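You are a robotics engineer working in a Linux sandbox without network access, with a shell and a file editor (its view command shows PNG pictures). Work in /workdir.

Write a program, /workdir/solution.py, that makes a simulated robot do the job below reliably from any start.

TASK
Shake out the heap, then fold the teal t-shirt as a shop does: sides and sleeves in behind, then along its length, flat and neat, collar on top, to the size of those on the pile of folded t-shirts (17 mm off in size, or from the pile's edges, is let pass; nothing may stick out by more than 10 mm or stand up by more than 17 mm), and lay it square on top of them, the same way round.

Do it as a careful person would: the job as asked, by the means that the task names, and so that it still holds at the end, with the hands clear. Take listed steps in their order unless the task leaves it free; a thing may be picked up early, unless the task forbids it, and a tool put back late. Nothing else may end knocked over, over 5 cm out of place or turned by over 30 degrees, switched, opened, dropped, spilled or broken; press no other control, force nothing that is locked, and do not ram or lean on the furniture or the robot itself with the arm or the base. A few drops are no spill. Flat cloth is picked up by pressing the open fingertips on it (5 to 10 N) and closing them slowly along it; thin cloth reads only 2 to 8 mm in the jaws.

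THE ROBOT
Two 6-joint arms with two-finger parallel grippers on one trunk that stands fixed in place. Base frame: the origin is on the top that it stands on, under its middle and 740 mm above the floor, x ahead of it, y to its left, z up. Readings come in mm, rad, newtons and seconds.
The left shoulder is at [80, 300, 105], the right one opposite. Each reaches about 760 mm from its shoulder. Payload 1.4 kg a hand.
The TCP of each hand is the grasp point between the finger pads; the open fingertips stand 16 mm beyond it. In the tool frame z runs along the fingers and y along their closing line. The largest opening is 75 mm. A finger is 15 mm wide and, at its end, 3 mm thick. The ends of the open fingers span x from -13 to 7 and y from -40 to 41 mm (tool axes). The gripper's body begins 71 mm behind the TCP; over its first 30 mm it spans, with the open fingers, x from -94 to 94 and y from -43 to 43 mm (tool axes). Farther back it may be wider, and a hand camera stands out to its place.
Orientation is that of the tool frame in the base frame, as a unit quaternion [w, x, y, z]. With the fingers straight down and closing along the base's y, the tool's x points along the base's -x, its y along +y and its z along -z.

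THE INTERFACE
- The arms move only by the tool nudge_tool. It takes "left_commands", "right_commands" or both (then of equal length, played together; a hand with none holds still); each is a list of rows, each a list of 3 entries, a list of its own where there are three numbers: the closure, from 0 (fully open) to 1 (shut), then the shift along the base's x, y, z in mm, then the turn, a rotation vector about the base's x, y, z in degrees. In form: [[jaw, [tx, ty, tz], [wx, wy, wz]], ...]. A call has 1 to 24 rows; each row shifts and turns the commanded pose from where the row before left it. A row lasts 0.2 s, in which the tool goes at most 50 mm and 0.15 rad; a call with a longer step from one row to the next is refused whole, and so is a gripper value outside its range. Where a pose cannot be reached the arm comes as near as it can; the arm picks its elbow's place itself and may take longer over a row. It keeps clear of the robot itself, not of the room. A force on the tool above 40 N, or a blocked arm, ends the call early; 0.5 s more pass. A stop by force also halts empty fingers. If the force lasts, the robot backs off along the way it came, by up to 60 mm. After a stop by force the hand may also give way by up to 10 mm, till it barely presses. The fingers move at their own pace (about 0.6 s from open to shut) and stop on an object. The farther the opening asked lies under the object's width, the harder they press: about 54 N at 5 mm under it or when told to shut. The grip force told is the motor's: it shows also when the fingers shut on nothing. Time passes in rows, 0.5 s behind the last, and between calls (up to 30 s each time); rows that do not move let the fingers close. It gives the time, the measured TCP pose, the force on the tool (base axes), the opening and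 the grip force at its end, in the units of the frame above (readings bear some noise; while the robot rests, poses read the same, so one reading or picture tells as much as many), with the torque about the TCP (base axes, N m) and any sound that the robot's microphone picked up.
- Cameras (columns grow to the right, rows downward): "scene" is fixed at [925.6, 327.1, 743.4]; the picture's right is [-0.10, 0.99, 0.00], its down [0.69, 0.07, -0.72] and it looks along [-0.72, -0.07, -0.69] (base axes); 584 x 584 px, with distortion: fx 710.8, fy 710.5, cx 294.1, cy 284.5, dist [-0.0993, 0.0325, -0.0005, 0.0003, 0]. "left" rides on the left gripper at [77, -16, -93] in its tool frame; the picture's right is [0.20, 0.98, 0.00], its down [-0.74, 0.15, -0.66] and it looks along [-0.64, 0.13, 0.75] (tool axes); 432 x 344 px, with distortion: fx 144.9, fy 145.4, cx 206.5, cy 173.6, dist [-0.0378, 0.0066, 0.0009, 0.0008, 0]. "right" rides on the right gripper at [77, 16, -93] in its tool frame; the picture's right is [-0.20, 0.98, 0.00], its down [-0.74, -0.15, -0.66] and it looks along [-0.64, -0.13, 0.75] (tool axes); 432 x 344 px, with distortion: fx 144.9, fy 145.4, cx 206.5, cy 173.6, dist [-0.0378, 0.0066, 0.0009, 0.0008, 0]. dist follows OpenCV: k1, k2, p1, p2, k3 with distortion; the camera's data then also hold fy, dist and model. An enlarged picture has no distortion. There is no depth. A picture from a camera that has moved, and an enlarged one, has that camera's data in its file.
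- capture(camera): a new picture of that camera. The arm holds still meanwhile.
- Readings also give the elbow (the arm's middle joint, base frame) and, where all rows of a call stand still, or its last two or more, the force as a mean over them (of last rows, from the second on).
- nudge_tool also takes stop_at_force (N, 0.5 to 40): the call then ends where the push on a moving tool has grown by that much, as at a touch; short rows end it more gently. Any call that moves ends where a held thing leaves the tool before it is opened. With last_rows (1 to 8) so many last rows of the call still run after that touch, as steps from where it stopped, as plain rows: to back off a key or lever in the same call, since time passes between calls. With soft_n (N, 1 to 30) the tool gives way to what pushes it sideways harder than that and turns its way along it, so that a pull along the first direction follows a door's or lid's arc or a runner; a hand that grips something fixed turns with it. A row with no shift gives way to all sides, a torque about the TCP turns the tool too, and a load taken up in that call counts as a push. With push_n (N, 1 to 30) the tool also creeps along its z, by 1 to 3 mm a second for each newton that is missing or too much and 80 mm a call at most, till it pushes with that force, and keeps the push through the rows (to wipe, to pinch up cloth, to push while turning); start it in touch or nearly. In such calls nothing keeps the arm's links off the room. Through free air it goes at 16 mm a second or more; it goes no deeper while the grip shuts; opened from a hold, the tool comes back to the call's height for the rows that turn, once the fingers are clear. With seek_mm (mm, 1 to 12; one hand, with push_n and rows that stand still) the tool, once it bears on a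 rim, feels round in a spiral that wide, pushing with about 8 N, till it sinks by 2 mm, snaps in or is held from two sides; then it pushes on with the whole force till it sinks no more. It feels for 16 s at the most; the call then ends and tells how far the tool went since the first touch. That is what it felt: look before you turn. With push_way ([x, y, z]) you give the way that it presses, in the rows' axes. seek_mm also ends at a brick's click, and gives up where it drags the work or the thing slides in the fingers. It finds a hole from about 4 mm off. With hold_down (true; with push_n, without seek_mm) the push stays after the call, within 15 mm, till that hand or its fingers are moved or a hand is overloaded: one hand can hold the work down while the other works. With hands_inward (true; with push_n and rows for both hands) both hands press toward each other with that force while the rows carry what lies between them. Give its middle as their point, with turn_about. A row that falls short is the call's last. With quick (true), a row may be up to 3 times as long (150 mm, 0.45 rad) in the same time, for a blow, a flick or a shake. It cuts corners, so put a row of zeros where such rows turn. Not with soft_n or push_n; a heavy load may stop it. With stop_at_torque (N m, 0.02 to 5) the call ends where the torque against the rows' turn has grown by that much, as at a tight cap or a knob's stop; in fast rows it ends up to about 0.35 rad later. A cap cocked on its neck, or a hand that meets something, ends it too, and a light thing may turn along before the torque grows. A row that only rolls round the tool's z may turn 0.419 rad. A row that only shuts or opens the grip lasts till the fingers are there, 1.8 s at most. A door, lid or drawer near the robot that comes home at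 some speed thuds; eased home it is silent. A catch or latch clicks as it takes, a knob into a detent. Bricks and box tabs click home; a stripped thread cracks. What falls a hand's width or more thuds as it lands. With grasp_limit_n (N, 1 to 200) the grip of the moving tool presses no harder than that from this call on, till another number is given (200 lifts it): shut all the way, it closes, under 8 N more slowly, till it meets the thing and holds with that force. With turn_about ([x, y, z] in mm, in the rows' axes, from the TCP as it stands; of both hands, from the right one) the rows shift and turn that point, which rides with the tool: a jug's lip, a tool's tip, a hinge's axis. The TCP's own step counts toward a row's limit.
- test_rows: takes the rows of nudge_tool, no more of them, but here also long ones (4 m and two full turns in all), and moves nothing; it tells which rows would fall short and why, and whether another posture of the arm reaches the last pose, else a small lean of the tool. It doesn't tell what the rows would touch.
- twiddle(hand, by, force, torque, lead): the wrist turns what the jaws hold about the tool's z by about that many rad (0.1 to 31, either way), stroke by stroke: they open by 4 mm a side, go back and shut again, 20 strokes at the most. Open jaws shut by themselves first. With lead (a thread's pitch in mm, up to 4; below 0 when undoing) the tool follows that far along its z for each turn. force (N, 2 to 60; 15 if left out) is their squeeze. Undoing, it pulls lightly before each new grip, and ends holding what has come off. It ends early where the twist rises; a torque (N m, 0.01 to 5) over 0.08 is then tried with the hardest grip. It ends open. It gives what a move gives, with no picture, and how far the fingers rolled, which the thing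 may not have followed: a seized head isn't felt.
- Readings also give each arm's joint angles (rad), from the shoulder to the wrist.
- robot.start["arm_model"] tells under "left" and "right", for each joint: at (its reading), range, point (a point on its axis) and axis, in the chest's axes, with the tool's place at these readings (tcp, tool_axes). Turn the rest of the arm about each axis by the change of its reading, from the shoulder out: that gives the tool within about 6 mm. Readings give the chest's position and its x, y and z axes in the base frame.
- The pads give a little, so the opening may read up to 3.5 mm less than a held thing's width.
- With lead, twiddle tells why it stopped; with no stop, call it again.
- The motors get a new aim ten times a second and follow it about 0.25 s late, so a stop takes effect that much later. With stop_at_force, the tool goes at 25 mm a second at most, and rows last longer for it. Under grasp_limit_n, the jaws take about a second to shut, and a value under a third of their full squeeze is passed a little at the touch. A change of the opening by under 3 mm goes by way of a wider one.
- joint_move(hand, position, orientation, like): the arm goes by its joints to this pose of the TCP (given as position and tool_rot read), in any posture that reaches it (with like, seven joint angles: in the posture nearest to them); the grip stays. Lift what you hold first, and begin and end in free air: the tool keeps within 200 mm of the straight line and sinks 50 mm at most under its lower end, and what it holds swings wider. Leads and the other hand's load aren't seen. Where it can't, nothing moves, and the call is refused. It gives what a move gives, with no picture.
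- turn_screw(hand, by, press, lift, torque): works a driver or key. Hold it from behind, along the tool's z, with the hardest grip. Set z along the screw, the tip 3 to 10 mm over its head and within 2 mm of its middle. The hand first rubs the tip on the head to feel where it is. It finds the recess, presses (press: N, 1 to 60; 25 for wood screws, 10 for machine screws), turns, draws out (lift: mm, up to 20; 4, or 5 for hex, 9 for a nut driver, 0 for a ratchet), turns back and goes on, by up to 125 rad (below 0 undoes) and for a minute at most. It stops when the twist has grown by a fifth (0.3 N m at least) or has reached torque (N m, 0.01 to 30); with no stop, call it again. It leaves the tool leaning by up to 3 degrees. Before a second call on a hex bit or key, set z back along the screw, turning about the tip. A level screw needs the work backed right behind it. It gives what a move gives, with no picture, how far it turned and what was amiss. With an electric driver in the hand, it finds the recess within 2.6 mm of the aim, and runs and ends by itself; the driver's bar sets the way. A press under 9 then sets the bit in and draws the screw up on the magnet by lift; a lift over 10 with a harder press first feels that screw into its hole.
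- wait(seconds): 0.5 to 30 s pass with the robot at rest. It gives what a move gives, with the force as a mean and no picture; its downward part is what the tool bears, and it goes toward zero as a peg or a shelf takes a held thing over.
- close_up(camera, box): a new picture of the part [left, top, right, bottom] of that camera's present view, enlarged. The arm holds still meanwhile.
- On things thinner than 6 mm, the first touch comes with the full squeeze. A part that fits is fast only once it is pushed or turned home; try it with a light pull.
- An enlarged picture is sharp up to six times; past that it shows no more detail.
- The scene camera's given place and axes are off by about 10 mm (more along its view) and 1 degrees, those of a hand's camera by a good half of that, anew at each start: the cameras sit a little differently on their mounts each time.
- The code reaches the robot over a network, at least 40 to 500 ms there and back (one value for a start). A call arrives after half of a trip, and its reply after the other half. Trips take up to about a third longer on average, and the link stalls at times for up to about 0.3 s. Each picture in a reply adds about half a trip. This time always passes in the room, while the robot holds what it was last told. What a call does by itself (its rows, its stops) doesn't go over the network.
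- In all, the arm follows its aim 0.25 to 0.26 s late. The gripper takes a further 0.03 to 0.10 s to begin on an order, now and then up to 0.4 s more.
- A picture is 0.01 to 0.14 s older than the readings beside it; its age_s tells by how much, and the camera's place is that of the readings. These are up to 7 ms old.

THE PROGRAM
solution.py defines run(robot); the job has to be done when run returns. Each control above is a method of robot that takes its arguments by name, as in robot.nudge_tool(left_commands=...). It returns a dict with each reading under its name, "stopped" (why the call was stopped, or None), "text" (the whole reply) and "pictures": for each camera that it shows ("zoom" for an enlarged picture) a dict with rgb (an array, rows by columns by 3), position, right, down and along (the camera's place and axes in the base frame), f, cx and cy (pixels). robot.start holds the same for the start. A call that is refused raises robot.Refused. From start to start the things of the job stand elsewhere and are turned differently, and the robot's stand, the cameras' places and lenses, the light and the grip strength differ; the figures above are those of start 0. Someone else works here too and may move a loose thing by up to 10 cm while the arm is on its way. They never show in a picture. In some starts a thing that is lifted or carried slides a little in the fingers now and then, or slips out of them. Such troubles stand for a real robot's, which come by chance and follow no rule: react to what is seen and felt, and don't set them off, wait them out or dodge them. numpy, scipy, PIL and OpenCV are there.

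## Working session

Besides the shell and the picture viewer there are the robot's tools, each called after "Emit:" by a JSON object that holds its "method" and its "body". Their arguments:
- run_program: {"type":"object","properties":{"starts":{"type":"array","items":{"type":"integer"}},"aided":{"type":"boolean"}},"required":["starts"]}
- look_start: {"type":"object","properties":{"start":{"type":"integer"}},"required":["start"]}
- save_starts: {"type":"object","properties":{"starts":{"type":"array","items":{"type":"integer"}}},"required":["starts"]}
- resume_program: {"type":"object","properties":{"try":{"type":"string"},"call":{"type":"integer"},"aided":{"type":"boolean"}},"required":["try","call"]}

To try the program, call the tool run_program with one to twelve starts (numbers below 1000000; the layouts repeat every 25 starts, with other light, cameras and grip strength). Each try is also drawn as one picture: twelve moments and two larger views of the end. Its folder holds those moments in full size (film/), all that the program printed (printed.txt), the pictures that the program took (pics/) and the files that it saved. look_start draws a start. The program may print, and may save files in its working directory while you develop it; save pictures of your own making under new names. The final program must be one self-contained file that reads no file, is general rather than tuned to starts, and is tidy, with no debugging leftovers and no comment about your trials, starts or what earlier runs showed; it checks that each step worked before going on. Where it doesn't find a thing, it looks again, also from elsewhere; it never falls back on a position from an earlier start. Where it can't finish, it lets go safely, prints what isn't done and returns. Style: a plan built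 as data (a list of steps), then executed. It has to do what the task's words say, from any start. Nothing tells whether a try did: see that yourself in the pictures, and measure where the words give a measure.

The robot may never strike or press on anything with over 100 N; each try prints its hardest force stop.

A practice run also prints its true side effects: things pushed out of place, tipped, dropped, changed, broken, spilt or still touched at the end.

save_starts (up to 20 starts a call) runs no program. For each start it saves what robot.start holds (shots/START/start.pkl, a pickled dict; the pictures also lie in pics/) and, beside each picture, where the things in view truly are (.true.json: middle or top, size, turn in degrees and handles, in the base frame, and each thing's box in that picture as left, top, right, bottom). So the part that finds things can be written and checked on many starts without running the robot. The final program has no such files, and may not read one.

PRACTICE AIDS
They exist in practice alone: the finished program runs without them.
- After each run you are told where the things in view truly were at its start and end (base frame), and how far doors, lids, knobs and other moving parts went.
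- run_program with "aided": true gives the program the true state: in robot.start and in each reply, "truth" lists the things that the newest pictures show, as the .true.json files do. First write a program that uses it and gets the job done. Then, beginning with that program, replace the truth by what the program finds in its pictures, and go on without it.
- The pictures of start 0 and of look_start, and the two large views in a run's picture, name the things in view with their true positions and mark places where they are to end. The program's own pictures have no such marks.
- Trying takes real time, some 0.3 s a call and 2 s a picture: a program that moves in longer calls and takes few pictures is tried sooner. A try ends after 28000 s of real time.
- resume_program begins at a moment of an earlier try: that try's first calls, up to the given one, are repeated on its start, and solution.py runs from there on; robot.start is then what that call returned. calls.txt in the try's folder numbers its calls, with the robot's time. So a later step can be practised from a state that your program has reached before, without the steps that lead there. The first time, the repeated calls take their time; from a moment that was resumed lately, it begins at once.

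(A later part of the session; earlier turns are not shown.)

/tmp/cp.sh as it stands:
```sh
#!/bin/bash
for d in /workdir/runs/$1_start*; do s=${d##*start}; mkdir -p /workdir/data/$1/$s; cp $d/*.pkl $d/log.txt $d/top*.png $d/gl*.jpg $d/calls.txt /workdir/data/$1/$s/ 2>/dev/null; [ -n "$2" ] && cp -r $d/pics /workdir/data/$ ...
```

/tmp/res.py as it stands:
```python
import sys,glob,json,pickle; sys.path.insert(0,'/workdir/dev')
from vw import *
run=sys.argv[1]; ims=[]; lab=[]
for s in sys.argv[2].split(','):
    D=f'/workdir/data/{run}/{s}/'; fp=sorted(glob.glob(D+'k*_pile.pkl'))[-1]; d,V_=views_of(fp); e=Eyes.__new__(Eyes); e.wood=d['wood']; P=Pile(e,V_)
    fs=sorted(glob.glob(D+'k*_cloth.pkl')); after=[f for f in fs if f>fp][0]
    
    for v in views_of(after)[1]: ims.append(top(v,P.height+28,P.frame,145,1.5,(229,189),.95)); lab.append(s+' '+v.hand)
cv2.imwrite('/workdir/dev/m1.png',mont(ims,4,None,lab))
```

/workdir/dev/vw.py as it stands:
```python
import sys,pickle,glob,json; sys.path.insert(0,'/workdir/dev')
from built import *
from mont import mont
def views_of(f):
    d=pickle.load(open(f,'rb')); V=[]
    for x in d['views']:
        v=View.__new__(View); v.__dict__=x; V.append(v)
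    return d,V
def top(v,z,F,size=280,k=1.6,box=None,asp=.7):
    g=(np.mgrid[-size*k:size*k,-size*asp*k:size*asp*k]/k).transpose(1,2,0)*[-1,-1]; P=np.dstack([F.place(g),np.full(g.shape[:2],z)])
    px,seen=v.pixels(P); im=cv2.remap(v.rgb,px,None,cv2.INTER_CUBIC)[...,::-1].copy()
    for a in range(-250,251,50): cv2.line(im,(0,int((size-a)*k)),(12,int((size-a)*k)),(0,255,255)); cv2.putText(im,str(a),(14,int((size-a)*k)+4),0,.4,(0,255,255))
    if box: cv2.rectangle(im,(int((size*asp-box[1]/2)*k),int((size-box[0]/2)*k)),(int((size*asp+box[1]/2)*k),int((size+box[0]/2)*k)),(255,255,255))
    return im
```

Emit:
{"method": "run_program", "body": {"starts": [0,1,3,4,6,7,8,10,12,17,20,21], "aided": true}}

```text
start 0: the program ran to its end; ended at 268 s after 150 calls; force stops 0; side effects: none; picture: runs/053_start0/film.png
truly, at the start (base frame, mm): teal t-shirt middle [490.0, 146.0, 32.0], its own corners (two of the hem, then the upper outer ends) [[430.0, 198.0, 1.0], [488.0, 154.0, 1.0], [455.0, 42.0, 1.0], [505.0, 239.0, 1.0]], the middle of its top edge [533.0, 71.0, 5.0], 20% lying open; folded orange t-shirt middle [248.0, -123.0, 31.0], turned 37.0 degrees; folded blue t-shirt middle [244.0, -114.0, 10.0], turned 34.0 degrees; lid middle [212.0, 622.0, 126.0], turned 45.0 degrees; pickle crock middle [212.0, 622.0, 61.0], turned 45.0 degrees; stone mortar middle [99.0, 523.0, 45.0], turned 45.0 degrees
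truly, at the end (base frame, mm): teal t-shirt middle [242.0, 225.0, 11.0], its own corners (two of the hem, then the upper outer ends) [[118.0, 49.0, 2.0], [359.0, 154.0, 2.0], [309.0, 447.0, 14.0], [122.0, 54.0, 18.0]], the middle of its top edge [180.0, 301.0, 2.0], 43% lying open; folded orange t-shirt middle [248.0, -123.0, 31.0], turned 37.0 degrees; folded blue t-shirt middle [244.0, -114.0, 10.0], turned 34.0 degrees
string the heap out
string the heap out
shake it out by two corners
string the heap out
shake it out by two corners
Not done: the teal shirt is not neatly folded on the pile.

start 1: the program ran to its end; ended at 404 s after 197 calls; force stops 0; side effects: none; picture: runs/053_start1/film.png
truly, at the start (base frame, mm): teal t-shirt middle [472.0, 137.0, 32.0], its own corners (two of the hem, then the upper outer ends) [[531.0, 84.0, 1.0], [474.0, 129.0, 1.0], [507.0, 241.0, 1.0], [457.0, 44.0, 1.0]], the middle of its top edge [429.0, 212.0, 5.0], 21% lying open; folded orange t-shirt middle [254.0, -185.0, 31.0], turned 35.0 degrees; folded blue t-shirt middle [249.0, -176.0, 10.0], turned 33.0 degrees; lid middle [212.0, 622.0, 126.0], turned 45.0 degrees; pickle crock middle [212.0, 622.0, 61.0], turned 45.0 degrees; stone mortar middle [99.0, 523.0, 45.0], turned 45.0 degrees
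truly, at the end (base frame, mm): teal t-shirt middle [258.0, -211.0, 60.0], its own corners (two of the hem, then the upper outer ends) [[162.0, -191.0, 53.0], [267.0, -156.0, 45.0], [248.0, -159.0, 43.0], [209.0, -181.0, 42.0]], the middle of its top edge [190.0, -106.0, 43.0], 28% lying open; folded orange t-shirt middle [254.0, -185.0, 31.0], turned 35.0 degrees; folded blue t-shirt middle [249.0, -176.0, 10.0], turned 33.0 degrees
string the heap out
shake it out by two corners
shake it out by two corners
lay it flat from its hem
fold the first side in behind
fold the second side in behind
fold it along its length onto the pile
The teal shirt lies folded on the pile.

start 3: the program ran to its end; ended at 237 s after 129 calls; force stops 0; side effects: none; picture: runs/053_start3/film.png
truly, at the start (base frame, mm): teal t-shirt middle [490.0, 146.0, 32.0], its own corners (two of the hem, then the upper outer ends) [[430.0, 198.0, 1.0], [488.0, 154.0, 1.0], [455.0, 42.0, 1.0], [505.0, 239.0, 1.0]], the middle of its top edge [533.0, 71.0, 5.0], 20% lying open; folded orange t-shirt middle [255.0, -192.0, 31.0], turned 42.0 degrees; folded blue t-shirt middle [248.0, -185.0, 10.0], turned 39.0 degrees
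truly, at the end (base frame, mm): teal t-shirt middle [312.0, 198.0, 10.0], its own corners (two of the hem, then the upper outer ends) [[140.0, 10.0, 10.0], [422.0, 138.0, 10.0], [307.0, 438.0, 9.0], [445.0, 33.0, 1.0]], the middle of its top edge [389.0, 287.0, 6.0], 47% lying open; folded orange t-shirt middle [255.0, -192.0, 31.0], turned 42.0 degrees; folded blue t-shirt middle [248.0, -185.0, 10.0], turned 39.0 degrees
string the heap out
shake it out by two corners
shake it out by two corners
shake it out by two corners
Not done: the teal shirt is not neatly folded on the pile.

start 4: the program ran to its end; ended at 184 s after 96 calls; force stops 0; side effects: none; picture: runs/053_start4/film.png
truly, at the start (base frame, mm): teal t-shirt middle [490.0, 146.0, 32.0], its own corners (two of the hem, then the upper outer ends) [[430.0, 198.0, 1.0], [488.0, 154.0, 1.0], [455.0, 42.0, 1.0], [505.0, 239.0, 1.0]], the middle of its top edge [533.0, 71.0, 5.0], 20% lying open; folded orange t-shirt middle [257.0, -171.0, 31.0], turned 60.0 degrees; folded blue t-shirt middle [242.0, -173.0, 10.0], turned 58.0 degrees; stone mortar middle [99.0, 523.0, 45.0], turned 45.0 degrees
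truly, at the end (base frame, mm): teal t-shirt middle [345.0, 235.0, 9.0], its own corners (two of the hem, then the upper outer ends) [[349.0, 168.0, 2.0], [152.0, 109.0, 4.0], [431.0, 39.0, 1.0], [390.0, 469.0, 6.0]], the middle of its top edge [498.0, 285.0, 2.0], 61% lying open; folded orange t-shirt middle [257.0, -171.0, 31.0], turned 60.0 degrees; folded blue t-shirt middle [242.0, -173.0, 10.0], turned 58.0 degrees
string the heap out
string the heap out
shake it out by two corners
Not done: the teal shirt is not neatly folded on the pile.

start 6: the program ran to its end; ended at 420 s after 235 calls; force stops 0; side effects: none; picture: runs/053_start6/film.png
truly, at the start (base frame, mm): teal t-shirt middle [490.0, 146.0, 32.0], its own corners (two of the hem, then the upper outer ends) [[430.0, 198.0, 1.0], [488.0, 154.0, 1.0], [455.0, 42.0, 1.0], [505.0, 239.0, 1.0]], the middle of its top edge [533.0, 71.0, 5.0], 20% lying open; folded orange t-shirt middle [267.0, -187.0, 31.0], turned 50.0 degrees; folded blue t-shirt middle [253.0, -184.0, 10.0], turned 47.0 degrees; lid middle [212.0, 622.0, 126.0], turned 45.0 degrees; pickle crock middle [212.0, 622.0, 61.0], turned 45.0 degrees; stone mortar middle [99.0, 523.0, 45.0], turned 45.0 degrees
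truly, at the end (base frame, mm): teal t-shirt middle [273.0, -196.0, 57.0], its own corners (two of the hem, then the upper outer ends) [[176.0, -162.0, 50.0], [238.0, -84.0, 46.0], [218.0, -176.0, 61.0], [239.0, -220.0, 72.0]], the middle of its top edge [197.0, -113.0, 43.0], 27% lying open; folded orange t-shirt middle [267.0, -187.0, 31.0], turned 50.0 degrees; folded blue t-shirt middle [253.0, -184.0, 10.0], turned 47.0 degrees
string the heap out
shake it out by two corners
string the heap out
shake it out by two corners
shake it out by two corners
lay it flat from its hem
fold the first side in behind
fold the second side in behind
fold it along its length onto the pile
The teal shirt lies folded on the pile.

start 7: the program ran to its end; ended at 360 s after 190 calls; force stops 0; side effects: none; picture: runs/053_start7/film.png
truly, at the start (base frame, mm): teal t-shirt middle [472.0, 137.0, 32.0], its own corners (two of the hem, then the upper outer ends) [[531.0, 84.0, 1.0], [474.0, 129.0, 1.0], [507.0, 241.0, 1.0], [457.0, 44.0, 1.0]], the middle of its top edge [429.0, 212.0, 5.0], 21% lying open; folded orange t-shirt middle [211.0, -103.0, 31.0], turned 57.0 degrees; folded blue t-shirt middle [195.0, -104.0, 10.0], turned 54.0 degrees; pickle crock middle [212.0, 622.0, 61.0], turned 45.0 degrees; stone mortar middle [99.0, 523.0, 45.0], turned 45.0 degrees
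truly, at the end (base frame, mm): teal t-shirt middle [222.0, -107.0, 62.0], its own corners (two of the hem, then the upper outer ends) [[147.0, -67.0, 46.0], [195.0, -5.0, 44.0], [157.0, -94.0, 59.0], [207.0, -57.0, 67.0]], the middle of its top edge [120.0, -45.0, 43.0], 25% lying open; folded orange t-shirt middle [211.0, -103.0, 31.0], turned 57.0 degrees; folded blue t-shirt middle [195.0, -104.0, 10.0], turned 54.0 degrees
string the heap out
shake it out by two corners
shake it out by two corners
lay it flat from its hem
fold the first side in behind
fold the second side in behind
fold it along its length onto the pile
The teal shirt lies folded on the pile.

start 8: the program ran to its end; ended at 408 s after 197 calls; force stops 0; side effects: none; picture: runs/053_start8/film.png
truly, at the start (base frame, mm): teal t-shirt middle [490.0, 146.0, 32.0], its own corners (two of the hem, then the upper outer ends) [[430.0, 198.0, 1.0], [488.0, 154.0, 1.0], [455.0, 42.0, 1.0], [505.0, 239.0, 1.0]], the middle of its top edge [533.0, 71.0, 5.0], 20% lying open; folded orange t-shirt middle [278.0, -161.0, 31.0], turned 44.0 degrees; folded blue t-shirt middle [270.0, -155.0, 10.0], turned 42.0 degrees; lid middle [212.0, 622.0, 126.0], turned 45.0 degrees; pickle crock middle [212.0, 622.0, 61.0], turned 45.0 degrees; stone mortar middle [99.0, 523.0, 45.0], turned 45.0 degrees
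truly, at the end (base frame, mm): teal t-shirt middle [288.0, -164.0, 57.0], its own corners (two of the hem, then the upper outer ends) [[175.0, -126.0, 47.0], [292.0, -61.0, 56.0], [287.0, -109.0, 50.0], [251.0, -148.0, 53.0]], the middle of its top edge [212.0, -77.0, 43.0], 28% lying open; folded orange t-shirt middle [278.0, -161.0, 31.0], turned 44.0 degrees; folded blue t-shirt middle [270.0, -155.0, 10.0], turned 42.0 degrees
string the heap out
shake it out by two corners
shake it out by two corners
lay it flat from its hem
fold the first side in behind
fold the second side in behind
fold it along its length onto the pile
The teal shirt lies folded on the pile.

start 10: the program ran to its end; ended at 321 s after 141 calls; force stops 0; side effects: none; picture: runs/053_start10/film.png
truly, at the start (base frame, mm): teal t-shirt middle [490.0, 146.0, 32.0], its own corners (two of the hem, then the upper outer ends) [[430.0, 198.0, 1.0], [488.0, 154.0, 1.0], [455.0, 42.0, 1.0], [505.0, 239.0, 1.0]], the middle of its top edge [533.0, 71.0, 5.0], 20% lying open; folded orange t-shirt middle [256.0, -133.0, 31.0], turned 53.0 degrees; folded blue t-shirt middle [240.0, -133.0, 10.0], turned 51.0 degrees; pickle crock middle [212.0, 622.0, 61.0], turned 45.0 degrees; stone mortar middle [99.0, 523.0, 45.0], turned 45.0 degrees
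truly, at the end (base frame, mm): teal t-shirt middle [405.0, 134.0, 6.0], its own corners (two of the hem, then the upper outer ends) [[658.0, 130.0, 10.0], [517.0, -56.0, 2.0], [235.0, 42.0, 1.0], [400.0, 313.0, 1.0]], the middle of its top edge [234.0, 229.0, 3.0], 87% lying open; folded orange t-shirt middle [256.0, -133.0, 31.0], turned 53.0 degrees; folded blue t-shirt middle [240.0, -133.0, 10.0], turned 51.0 degrees
string the heap out
shake it out by two corners
string the heap out
shake it out by two corners
lay it flat from its hem
Not done: the teal shirt is not neatly folded on the pile.

start 12: the program ran to its end; ended at 356 s after 171 calls; force stops 0; side effects: none; picture: runs/053_start12/film.png
truly, at the start (base frame, mm): teal t-shirt middle [490.0, 146.0, 32.0], its own corners (two of the hem, then the upper outer ends) [[430.0, 198.0, 1.0], [488.0, 154.0, 1.0], [455.0, 42.0, 1.0], [505.0, 239.0, 1.0]], the middle of its top edge [533.0, 71.0, 5.0], 20% lying open; folded orange t-shirt middle [208.0, -90.0, 31.0], turned 48.0 degrees; folded blue t-shirt middle [195.0, -86.0, 10.0], turned 46.0 degrees; lid middle [212.0, 622.0, 126.0], turned 45.0 degrees; pickle crock middle [212.0, 622.0, 61.0], turned 45.0 degrees; stone mortar middle [99.0, 523.0, 45.0], turned 45.0 degrees
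truly, at the end (base frame, mm): teal t-shirt middle [213.0, -90.0, 58.0], its own corners (two of the hem, then the upper outer ends) [[113.0, -66.0, 48.0], [171.0, 11.0, 47.0], [176.0, -63.0, 53.0], [171.0, -67.0, 62.0]], the middle of its top edge [151.0, -7.0, 43.0], 27% lying open; folded orange t-shirt middle [208.0, -90.0, 31.0], turned 48.0 degrees; folded blue t-shirt middle [195.0, -86.0, 10.0], turned 46.0 degrees
string the heap out
shake it out by two corners
lay it flat from its hem
fold the first side in behind
fold the second side in behind
fold it along its length onto the pile
The teal shirt lies folded on the pile.

start 17: the program ran to its end; ended at 502 s after 280 calls; force stops 0; side effects: none; picture: runs/053_start17/film.png
truly, at the start (base frame, mm): teal t-shirt middle [490.0, 146.0, 32.0], its own corners (two of the hem, then the upper outer ends) [[430.0, 198.0, 1.0], [488.0, 154.0, 1.0], [455.0, 42.0, 1.0], [505.0, 239.0, 1.0]], the middle of its top edge [533.0, 71.0, 5.0], 20% lying open; folded orange t-shirt middle [242.0, -122.0, 31.0], turned 15.0 degrees; folded blue t-shirt middle [233.0, -118.0, 10.0], turned 12.0 degrees; stone mortar middle [99.0, 523.0, 45.0], turned 45.0 degrees
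truly, at the end (base frame, mm): teal t-shirt middle [247.0, -136.0, 57.0], its own corners (two of the hem, then the upper outer ends) [[160.0, -63.0, 52.0], [263.0, -51.0, 48.0], [212.0, -83.0, 61.0], [258.0, -98.0, 51.0]], the middle of its top edge [229.0, -24.0, 43.0], 27% lying open; folded orange t-shirt middle [242.0, -122.0, 31.0], turned 15.0 degrees; folded blue t-shirt middle [233.0, -118.0, 10.0], turned 12.0 degrees
string the heap out
string the heap out
shake it out by two corners
string the heap out
shake it out by two corners
shake it out by two corners
lay it flat from its hem
fold the first side in behind
fold the second side in behind
fold it along its length onto the pile
The teal shirt lies folded on the pile.

start 20: the program ran to its end; ended at 317 s after 164 calls; force stops 0; side effects: none; picture: runs/053_start20/film.png
truly, at the start (base frame, mm): teal t-shirt middle [472.0, 137.0, 32.0], its own corners (two of the hem, then the upper outer ends) [[531.0, 84.0, 1.0], [474.0, 129.0, 1.0], [507.0, 241.0, 1.0], [457.0, 44.0, 1.0]], the middle of its top edge [429.0, 212.0, 5.0], 21% lying open; folded orange t-shirt middle [255.0, -186.0, 31.0], turned 45.0 degrees; folded blue t-shirt middle [246.0, -181.0, 10.0], turned 42.0 degrees; lid middle [212.0, 622.0, 126.0], turned 45.0 degrees; pickle crock middle [212.0, 622.0, 61.0], turned 45.0 degrees; stone mortar middle [99.0, 523.0, 45.0], turned 45.0 degrees
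truly, at the end (base frame, mm): teal t-shirt middle [265.0, -194.0, 58.0], its own corners (two of the hem, then the upper outer ends) [[196.0, -159.0, 71.0], [232.0, -107.0, 47.0], [214.0, -158.0, 65.0], [235.0, -173.0, 46.0]], the middle of its top edge [194.0, -109.0, 43.0], 27% lying open; folded orange t-shirt middle [255.0, -186.0, 31.0], turned 45.0 degrees; folded blue t-shirt middle [246.0, -181.0, 10.0], turned 42.0 degrees
string the heap out
shake it out by two corners
lay it flat from its hem
fold the first side in behind
fold the second side in behind
fold it along its length onto the pile
The teal shirt lies folded on the pile.

start 21: the program ran to its end; ended at 437 s after 202 calls; force stops 0; side effects: none; picture: runs/053_start21/film.png
truly, at the start (base frame, mm): teal t-shirt middle [472.0, 137.0, 32.0], its own corners (two of the hem, then the upper outer ends) [[531.0, 84.0, 1.0], [474.0, 129.0, 1.0], [507.0, 241.0, 1.0], [457.0, 44.0, 1.0]], the middle of its top edge [429.0, 212.0, 5.0], 21% lying open; folded orange t-shirt middle [211.0, -88.0, 31.0], turned 47.0 degrees; folded blue t-shirt middle [201.0, -84.0, 10.0], turned 44.0 degrees; lid middle [212.0, 622.0, 126.0], turned 45.0 degrees; pickle crock middle [212.0, 622.0, 61.0], turned 45.0 degrees; stone mortar middle [99.0, 523.0, 45.0], turned 45.0 degrees
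truly, at the end (base frame, mm): teal t-shirt middle [220.0, -94.0, 62.0], its own corners (two of the hem, then the upper outer ends) [[147.0, -64.0, 49.0], [197.0, 9.0, 54.0], [160.0, -71.0, 63.0], [189.0, -58.0, 48.0]], the middle of its top edge [145.0, -9.0, 43.0], 26% lying open; folded orange t-shirt middle [211.0, -88.0, 31.0], turned 47.0 degrees; folded blue t-shirt middle [201.0, -84.0, 10.0], turned 44.0 degrees
string the heap out
shake it out by two corners
shake it out by two corners
lay it flat from its hem
fold the first side in behind
fold the second side in behind
fold it along its length onto the pile
The teal shirt lies folded on the pile.
```

```bash
cd /workdir/dev; /tmp/cp.sh 053; python /tmp/res.py 053 1,6,7,8,12,17,20,21; for s in 1 6 7 8 12 17 20 21; do echo $s $(head -1 /workdir/data/053/$s/log.txt); grep -A1 RESULT /workdir/data/053/$s/log.txt; done
```

```text
/dev/vda        252G  5.8G   76G   8% /
1 VARIANT {'half': 38, 'higher': 4, 'collar': -9, 'hem': -4, 'crease': -6}
RESULT back,right,front,left 14,3,1,12 pile 218 177 31.5
     [[[162,-191,53],[267,-156,45],[248,-159,43],[209,-181,42]],[190,-106,43],[[387,-212,60],[257,-65,67],[139,-149,55],[254,-324,57]]] 0.28 91.0
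6 VARIANT {'half': 38, 'higher': 36, 'collar': -9, 'hem': -4, 'crease': -6}
RESULT back,right,front,left 9,20,4,1 pile 213 178 31.5
     [[[176,-162,50],[238,-84,46],[218,-176,61],[239,-220,72]],[197,-113,43],[[285,-324,51],[395,-195,69],[271,-57,69],[141,-195,59]]] 0.27 84.0
7 VARIANT {'half': 44, 'higher': 36, 'collar': -9, 'hem': -4, 'crease': -6}
RESULT back,right,front,left 5,0,8,0 pile 221 177 31.5
     [[[147,-67,46],[195,-5,44],[157,-94,59],[207,-57,67]],[120,-45,43],[[248,-226,61],[330,-105,55],[171,15,53],[102,-131,48]]] 0.25 94.0
8 VARIANT {'half': 32, 'higher': 4, 'collar': -6, 'hem': -4, 'crease': -6}
RESULT back,right,front,left 7,24,11,-2 pile 212 175 31.5
     [[[175,-126,47],[292,-61,56],[287,-109,50],[251,-148,53]],[212,-77,43],[[412,-181,65],[293,-35,54],[152,-134,64],[285,-290,58]]] 0.28 81.0
12 VARIANT {'half': 44, 'higher': 4, 'collar': -6, 'hem': -4, 'crease': -6}
RESULT back,right,front,left 0,24,3,4 pile 216 175 31.5
     [[[113,-66,48],[171,11,47],[176,-63,53],[171,-67,62]],[151,-7,43],[[225,-215,66],[333,-93,73],[220,51,42],[80,-99,62]]] 0.27 84.0
17 VARIANT {'half': 32, 'higher': 36, 'collar': -6, 'hem': -4, 'crease': -6}
RESULT back,right,front,left 9,18,3,4 pile 215 173 31.5
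     [[[160,-63,52],[263,-51,48],[212,-83,61],[258,-98,51]],[229,-24,43],[[346,-201,68],[316,-10,59],[148,-45,59],[182,-242,62]]] 0.27 86.0
20 VARIANT {'half': 38, 'higher': 36, 'collar': -6, 'hem': -4, 'crease': -6}
RESULT back,right,front,left 3,21,3,4 pile 220 177 31.5
     [[[196,-159,71],[232,-107,47],[214,-158,65],[235,-173,46]],[194,-109,43],[[386,-209,66],[259,-58,69],[135,-171,62],[268,-326,55]]] 0.27 85.0
21 VARIANT {'half': 44, 'higher': 36, 'collar': -6, 'hem': -4, 'crease': -6}
RESULT back,right,front,left 2,14,5,7 pile 218 177 31.5
     [[[147,-64,49],[197,9,54],[160,-71,63],[189,-58,48]],[145,-9,43],[[219,-216,61],[338,-92,73],[200,40,57],[94,-72,70]]] 0.26 90.0
```

View /workdir/dev/m1.png

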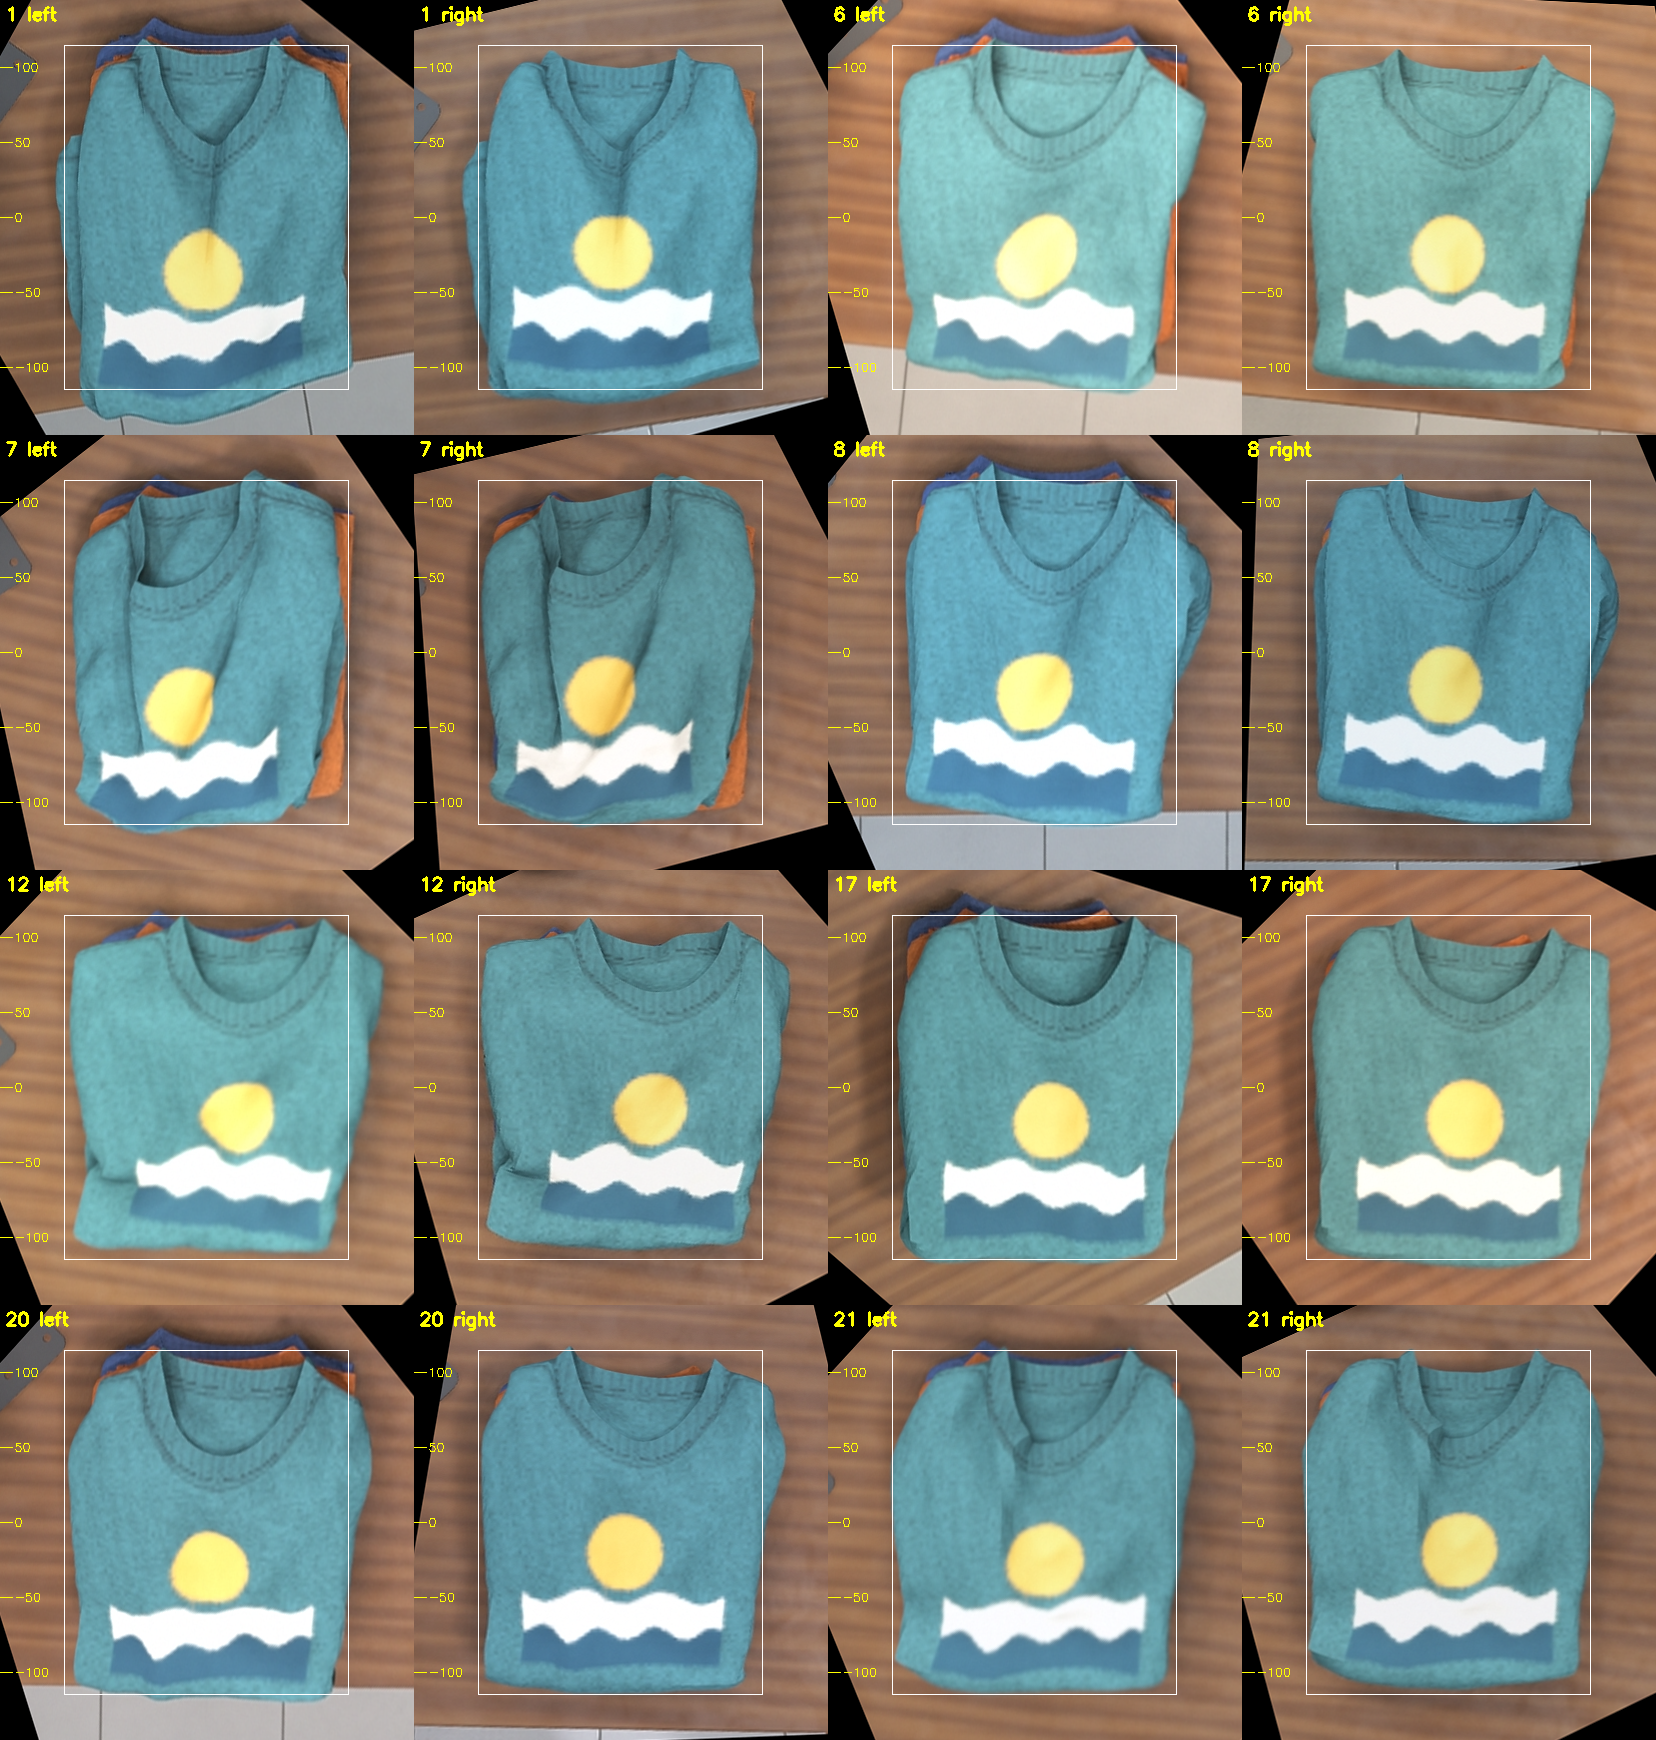

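```bash
cd /workdir/runs; for d in $(ls -d 0[0-3]*_start* 04[0-2]*); do echo "=== $d $(wc -l < $d/solution.py) calls $(wc -l < $d/calls.txt)"; if [ $(wc -l < $d/solution.py) -lt 200 ]; then grep -o -E "#.*|'[a-z][a-z _0-9]{3,}'" $d/solution.py | grep -v -E "'left'|'right'|'scene'" | sort -u | tr '\n' ' ' | cut -c1-300; echo; fi; done
```

```text
=== 004_start8 25 calls 13
'left_force' 'left_gripper_force' 'left_opening' 'left_position' 'left_tool_rot' 'name' 'pictures' 'start' 'stop' 'stopped' 'teal' 'text' 'time_s' 'truth' 'zoom' 

=== 005_start8 18 calls 11
'centre' 

=== 006_start1 43 calls 32
'centre' 'lies_open' 'neck' 'own_corners' 'pinch' 'shake' 'start' 'top_z' 'wall' 

=== 006_start12 43 calls 32
'centre' 'lies_open' 'neck' 'own_corners' 'pinch' 'shake' 'start' 'top_z' 'wall' 

=== 006_start24 43 calls 18
'centre' 'lies_open' 'neck' 'own_corners' 'pinch' 'shake' 'start' 'top_z' 'wall' 

=== 006_start8 43 calls 32
'centre' 'lies_open' 'neck' 'own_corners' 'pinch' 'shake' 'start' 'top_z' 'wall' 

=== 007_start8 14 calls 44
'own_corners' 'pinch' 

=== 008_start8 18 calls 64
'lift' 'open' 'own_corners' 

=== 009_start8 20 calls 84
'lift' 'open' 'own_corners' 'pinch' 'shake' 

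=== 010_start8 17 calls 74
'lift' 'own_corners' 'shake' 

=== 011_start8 12 calls 76
'open' 'shake' 

=== 012_start8 11 calls 87
'open' 

=== 013_start8 10 calls 87

=== 014_start8 15 calls 93
'lift' 

=== 015_start8 10 calls 88
'lift' 'pictures' 

=== 016_start12 22 calls 260
'start' 'text' 

=== 016_start8 22 calls 260
'start' 'text' 

=== 017_start12 23 calls 200
'start' 'text' 

=== 017_start8 23 calls 200
'start' 'text' 

=== 018_start8 9 calls 88
'lift' 'pictures' 

=== 019_start8 9 calls 90
'lift' 'pictures' 

=== 020_start8 9 calls 101
'lift' 'pictures' 

=== 021_start8 13 calls 127
'lift' 'pictures' 

=== 022_start8 16 calls 145
'lift' 'move' 'pictures' 

=== 023_start8 18 calls 126
'lift' 'neck' 'own_corners' 'pictures' 

=== 024_start8 17 calls 129
'lift' 'move' 'pictures' 

=== 025_start8 17 calls 146
'lift' 'move' 'pictures' 

=== 026_start8 24 calls 165
'close' 'down' 'lift' 'over' 'pictures' 

=== 027_start8 12 calls 114
'lift' 'pictures' 

=== 028_start8 21 calls 103
'lift' 'mock' 'neck' 'own_corners' 'pictures' 

=== 029_start8 14 calls 109
'lift' 'pictures' 

=== 030_start8 9 calls 112
'pictures' 'right_force' 'right_joint angles' 'right_moment' 'right_opening' 'right_position' 'right_tool_rot' 

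=== 031_start8 14 calls 113
'lift' 'pictures' 

=== 032_start8 13 calls 113
'back' 'lift' 'pictures' 

=== 033_start8 18 calls 128
'fold' 'own_corners' 'pictures' 

=== 034_start8 14 calls 118
'back' 'lift' 'pictures' 

=== 035_start8 15 calls 112
'clear' 'fold' 'mock' 'turn' 

=== 036_start8 9 calls 119
'fold' 'pull' 

=== 037_start8 17 calls 109
'clear' 'fold' 'mock' 'variant' 

=== 038_start8 17 calls 127
'clear' 'fold' 'mock' 'variant' 

=== 039_start8 20 calls 147
'corners' 'fold at' 'fold' 'lift' 'move' 'over1' 'over2' 'own_corners' 

=== 040_start8 20 calls 135
'close' 'down' 'lift' 'over' 'push' 

=== 041_start1 18 calls 452
'refused' 'start' 'text' 

=== 041_start12 18 calls 452
'refused' 'start' 'text' 

=== 041_start8 18 calls 452
'refused' 'start' 'text' 

=== 042_start8 18 calls 151
'lift' 'move' 
```

```bash
cd /workdir/runs; for r in 020 021 022 026 033 036 039 040 042; do echo "=== $r"; cut -c1-330 ${r}_start8/solution.py | tail -n +3; done
```

```text
=== 020
def run(robot):
    b=B3(robot); b.scene=pickle.load(open('/workdir/shots/8/start.pkl','rb'))['pictures']['scene']
    b.sync(); T={'left':([572,88],None),'right':([232,70],None)}
    if not b.pinch(T): return b.save()
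    b.carry({'left':[[560,200,200],[420,380,400],[330,430,410]],'right':[[235,60,200],[300,20,400],[330,50,410]]},'lift',yaw={'left':20,'right':50}); look(b)
    b.carry({'left':[[215,430,380],[215,430,330],[480,430,75],[535,430,25]],'right':[[215,45,380],[215,45,330],[480,45,75],[535,45,25]]},'lay'); look(b)
    b.drop(HANDS); b.clear(); look(b); b.save()
=== 021
def under(b,P,u,yaw,H=160):
    if not b.pinch({h:(P[h],yaw) for h in P}): raise SystemExit
    u=np.r_[u,0]; G={h:np.r_[P[h],0] for h in P}; Z=np.array([0,0,1.])
    b.carry({h:[G[h]+u*(H-15)+Z*H] for h in P},'lift',step=20); look(b)
    b.carry({h:[G[h]+u*(H-40)+Z*(H-25),G[h]+u*25+Z*50,G[h]+Z*24] for h in P},'lay',step=15); look(b)
    b.drop(HANDS,jaw=.5); b.clear(); look(b)
def run(robot):
    b=B3(robot); b.scene=pickle.load(open('/workdir/shots/8/start.pkl','rb'))['pictures']['scene']; b.sync()
    under(b,{'left':np.array([493,418.]),'right':np.array([516,68.])},np.array([-1,-.06]),3)
    under(b,{'left':np.array([306,408.]),'right':np.array([328,45.])},np.array([1,.06]),93)
    b.save()
=== 022
def run(robot):
    b=B3(robot); b.scene=pickle.load(open('/workdir/shots/8/start.pkl','rb'))['pictures']['scene']; b.sync()
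    P={'left':np.array([520,256.]),'right':np.array([333,244.])}
    if not b.pinch({h:(P[h],3) for h in P}): raise SystemExit
    Z=np.array([0,0,1.]); u=np.array([-.06,1,0]); G={h:np.r_[P[h],0] for h in P}
    b.carry({h:[G[h]+u*40+Z*120,G[h]+Z*230-u*30,G[h]+Z*290-u*120] for h in P},'lift',step=20); look(b)
    c=np.array([278,-161,42.]); a=math.radians(44); w=np.array([math.cos(a),math.sin(a),0]); u=np.array([-w[1],w[0],0]); S={'left':1,'right':-1}
    at=lambda h,s,z:c+w*S[h]*96+u*s+Z*z
    b.carry({h:[at(h,125,275)] for h in P},'move',step=25,yaw={'left':-40,'right':45})
    box=[[x,y,z] for x in(130,430) for y in(-320,50) for z in (0,200)]; look(b,box)
    b.carry({h:[at(h,125,235),at(h,-80,60),at(h,-108,30)] for h in P},'lay',step=15); look(b,box)
    b.drop(HANDS,jaw=.5); b.play({'left':[np.array([0.3,-0.15,1.0,1.44,0,0])],'right':[np.array([0.18,-0.31,1.07,1.44,-0.2,1.95])]}); look(b,box)
    zoom(b,'right',[c+w*i*140+u*j*160 for i in(-1,1) for j in(-1,1)]); say(b.teal())
    b.save()
=== 026
def trial(b,xy,yaw,jaw,deep,side=0,anchor=0,slow=1):
    h='left'; R=ori(yaw,0)@rx(math.radians(side)); y=R[:,1].copy(); y[2]=0
    at=lambda z,s=0:ik(h,np.r_[xy,z]+y*s,R)
    e=abs(math.sin(math.radians(side)))*(37.5*(1-jaw)+3)
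    say('TRIAL',xy,yaw,jaw,deep,side,anchor,slow)
    b.play({h:[(at(68),jaw)]},'over')
    b.play({h:[at(z+e) for z in np.r_[45,32,np.linspace(25,deep,2+int((25-deep)/6))]]},'down')
    if side or anchor or slow>1: b.play({h:[(at(deep+e*(1-t),anchor*t),jaw+(1-jaw)*t) for t in np.arange(1,slow+1)/slow]},'close')
    else: b.play({h:[(b.q[h],1)]},'close')
    b.play({h:[at(z,anchor) for z in(30,50,65)]},'lift'); info(b)
    look(b,[[xy[0]+i,xy[1]+j,z] for i in(-70,70) for j in(-90,90) for z in(0,90)])
    b.play({h:[at(40),at(24),(at(24),.5),(at(24),.5),(at(24),.5),at(50),at(68)]},'up')
def run(robot):
    b=B3(robot); b.scene=pickle.load(open('/workdir/shots/8/start.pkl','rb'))['pictures']['scene']; b.sync()
    b.jump('left',ik('left',[360,190,100],ori(0,0)))
    trial(b,[362,190],0,.5,-8)
    trial(b,[345,25],-90,.5,8)
    trial(b,[490,235],-90,.5,-5)
    trial(b,[355,350],0,.5,-8)
    trial(b,[490,330],-90,.4,6,side=15,slow=4)
    trial(b,[338,110],-90,.4,6,side=-15,slow=4)
    b.save()
=== 033
Z=np.array([0,0,1.]); BOX=[[x,y,0] for x in(130,660) for y in(-110,480)]
def frame(deg): a=math.radians(deg); d=np.array([math.cos(a),math.sin(a),0]); return d,np.array([-d[1],d[0],0])
def arc(p,q,top,end=26):
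    p=np.r_[p[:2],0]; q=np.r_[q[:2],0]
    return [p+(q-p)*(1-math.cos(t))/2+Z*(end+top*math.sin(t)) for t in np.linspace(0,math.pi,9)[1:]]
def run(robot):
    b=B3(robot); b.scene=pickle.load(open('/workdir/shots/8/start.pkl','rb'))['pictures']['scene']; b.sync()
    H=np.array([287,303.5,0]); N=np.array([617,40,0.]); a=math.degrees(math.atan2(*(N-H)[1::-1])); d,w=frame(a); at=lambda s,t:H+d*s+w*t
    if not b.pinch({'left':(at(310,172)[:2],None)},jaw=.55): return
    b.carry({'left':arc(at(310,172),at(310,22),65)},'fold',step=18); b.drop(['left'],jaw=.5); b.clear(); look(b,BOX)
    C=np.array(b.teal()['own_corners'],float); p=C[0]-w*20+d*10
    if not b.pinch({'left':(p[:2],a)},jaw=.55): return
    b.carry({'left':arc(p,at(10,58),38)},'fold',step=14); b.drop(['left'],jaw=.5); b.clear(); look(b,BOX)
    P={'left':at(10,-133),'right':at(300,-180)}
    if not b.pinch({'left':(P['left'][:2],a),'right':(P['right'][:2],None)},jaw=.55): return
    b.carry({'left':arc(P['left'],at(10,-58),38),'right':arc(P['right'],at(300,-14),70,32)},'fold',step=18,follow=False); b.drop(HANDS,jaw=.5); b.clear(); look(b,BOX); b.save()
=== 036
def run(robot):
    b=begin(robot,'035','up',{'left':None,'right':-11}); b.jaw['left']=.5
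    at=place(np.array([366,428.]),-81.2); d,w=frame(-81.2)
    if not b.pinch({'left':(np.array([251,346.]),109)},jaw=.6): return
    p=at(10,-131); b.carry({'left':[at(50,-131,36),at(8,-133,36)]},'pull',step=15); look(b,BOX)
    r=b.pos('right'); say(r,(r-at(0,0))@d,(r-at(0,0))@w); q=r+w*(-2*92-2*((r-at(0,0))@w))
    b.carry({'left':arc(p,at(10,-53),28),'right':arc(r,q,38,30)},'fold',step=14,follow=False); b.drop(HANDS,jaw=.5); b.clear(); look(b,BOX); b.save()
=== 039
def run(robot):
    b=begin(robot); say(time.ctime()); look(b,BOX)
    H=np.array([298,279.5]); a=-36.9; at=place(H,a); d,w=frame(a)
    for h,p,q in(('left',(22,116),(30,50)),('right',(38,-116),(32,-50))):
        if not b.pinch({h:(at(*p)[:2],a+90 if h=='right' else a)},jaw=.55): return
        b.carry({h:arc(at(*p),at(*q),16,26)},'fold',step=14); b.drop([h],jaw=.4); b.pic(h); b.clear(); look(b,BOX)
    S={'left':1,'right':-1}; C=np.array(b.teal()['own_corners'],float); s0=((C[:2].mean(0)-at(0,0))@d)
    if not b.pinch({h:(at(s0+30,66*S[h])[:2],a+(0 if h=='left' else 45)) for h in S},jaw=.5): return
    b.carry({h:arc(at(s0+30,66*S[h]),at(365,70*S[h]),70,44)[:4] for h in S},'over1',step=18); look(b,BOX)
    b.carry({h:arc(at(s0+30,66*S[h]),at(365,70*S[h]),70,44)[4:] for h in S},'over2',step=18); b.drop(HANDS,jaw=.4); b.clear(); look(b,BOX); b.save()
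    C=np.array(b.teal()['corners'],float); f=np.sort((C-at(0,0))@d)[:2].mean(); say('fold at',f)
    if not b.pinch({h:(at(f+26,68*S[h])[:2],a+(45 if h=='left' else 90)) for h in S},jaw=.45): return
    b.carry({h:[at(f+40,70*S[h],120),at(f+120,72*S[h],230),at(f+130,72*S[h],300)] for h in S},'lift',step=20); look(b,[at(f+130+i,j,z) for i in(-100,100) for j in(-170,170) for z in(0,330)])
    pl=place(np.array([278,-161.]),-46); box=[[x,y,z] for x in(130,430) for y in(-320,50) for z in (0,200)]
    b.carry({h:[pl(-120,72*S[h],310)] for h in S},'move',step=25); look(b,box)
    b.carry({h:[pl(-120,72*S[h],270),pl(70,72*S[h],100),pl(100,72*S[h],72)] for h in S},'lay',step=15); look(b,box)
    b.drop(HANDS,jaw=.4); b.travel({'left':np.array([0.9,-0.15,1.0,1.44,0,0]),'right':np.array([0.18,-0.31,1.07,1.44,-0.2,1.95])}); look(b,box)
    zoom(b,'right',[pl(i*160,j*140,42) for i in(-1,1) for j in(-1,1)]); say(b.teal()); b.save(); say(time.ctime())
=== 040
def trial(b,xy,yaw,jaw,push,rows,deep=0):
    h='left'; R=ori(*choose({h:(xy[:2],yaw)},20)[h]); at=lambda z:ik(h,np.r_[xy[:2],z],R)
    say('TRIAL',xy,yaw,jaw,push,rows)
    b.travel({h:at(70)}); b.play({h:[(at(63),jaw)]},'over')
    b.play({h:[at(z) for z in np.r_[50,38,np.linspace(30,deep,5)]]},'down')
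    js=[jaw+(1-jaw)*t for t in np.arange(1,rows+1)/rows]
    if push:
        r=b.robot.nudge_tool(left_commands=[[float(j),[0,0,0],[0,0,0]] for j in [jaw,jaw]+js],push_n=push); b.note(r,[h],'push',time.time()); b.jaw[h]=1.
        p,Q=fk(h,joints(h,r)); b.jump(h,ik(h,np.r_[xy[:2],40],R))
    else: b.play({h:[(b.q[h],j) for j in js]},'close')
    b.play({h:[at(z) for z in(45,60,72)]},'lift')
    look(b,[[xy[0]+i,xy[1]+j,z] for i in(-90,90) for j in(-110,110) for z in(0,100)]); b.pic(h)
    b.play({h:[at(50),at(28),(at(28),0),(at(28),0),(at(28),0),at(50),at(72)]},'up')
def run(robot):
    b=begin(robot); at=place(np.array([298,279.5]),-36.9)
    trial(b,at(130,108),53,0,0,10,6)
    trial(b,at(215,-42),40,0,8,10,20)
    b.clear(); look(b,BOX); b.save()
=== 042
def run(robot):
    b=start(robot); t0=time.time(); look(b,BOX); S={'left':1,'right':-1}
    at=place(np.array([411,197.]),-89.5); pl=place(np.array([278,-161.]),-46); box=[[x,y,z] for x in(130,450) for y in(-340,50) for z in (0,200)]; W=77
    T={h:(at(0,W*S[h]),.5) for h in S}
    lift={h:[at(0,(W+2)*S[h],60),at(0,(W+2)*S[h],150),at(0,(W+2)*S[h],262)] for h in S}
    move={h:[pl(-135,(W+2)*S[h],262)] for h in S}
    lay={h:[pl(-125,(W+2)*S[h],242),pl(40,(W+2)*S[h],92),pl(84,(W+2)*S[h],60)] for h in S}
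    lean={'left':[0,20,30],'right':[0,40,50]}
    Q=best(b,T,{h:lift[h]+move[h]+lay[h] for h in S},{h:[0]*4+lean[h] for h in S}); say(time.time()-t0)
    if not b.grab(Q,HANDS,jaw=0,rows=10,floor=3): return
    b.go({h:lift[h][:2] for h in S},'lift',step=14); look(b,[at(i,j,z) for i in(-200,200) for j in(-170,170) for z in(0,230)])
    b.go({h:lift[h][2:] for h in S},'lift',step=14); look(b,[at(i,j,z) for i in(-150,150) for j in(-170,170) for z in(0,300)])
    b.go(move,'move',step=25); look(b,box)
    b.go(lay,'lay',lean,step=13); look(b,box); b.pic('left'); b.pic('right')
    b.release(HANDS,jaw=.5,by={h:heading(-46)*45+UP*8 for h in S}); b.travel({'left':np.array([0.9,-0.15,1.0,1.44,0,0]),'right':np.array([0.18,-0.31,1.07,1.44,-0.2,1.95])}); look(b,box)
    zoom(b,'right',[pl(i*160,j*140,42) for i in(-1,1) for j in(-1,1)]); say(b.teal()); b.save(); say(time.ctime())
```

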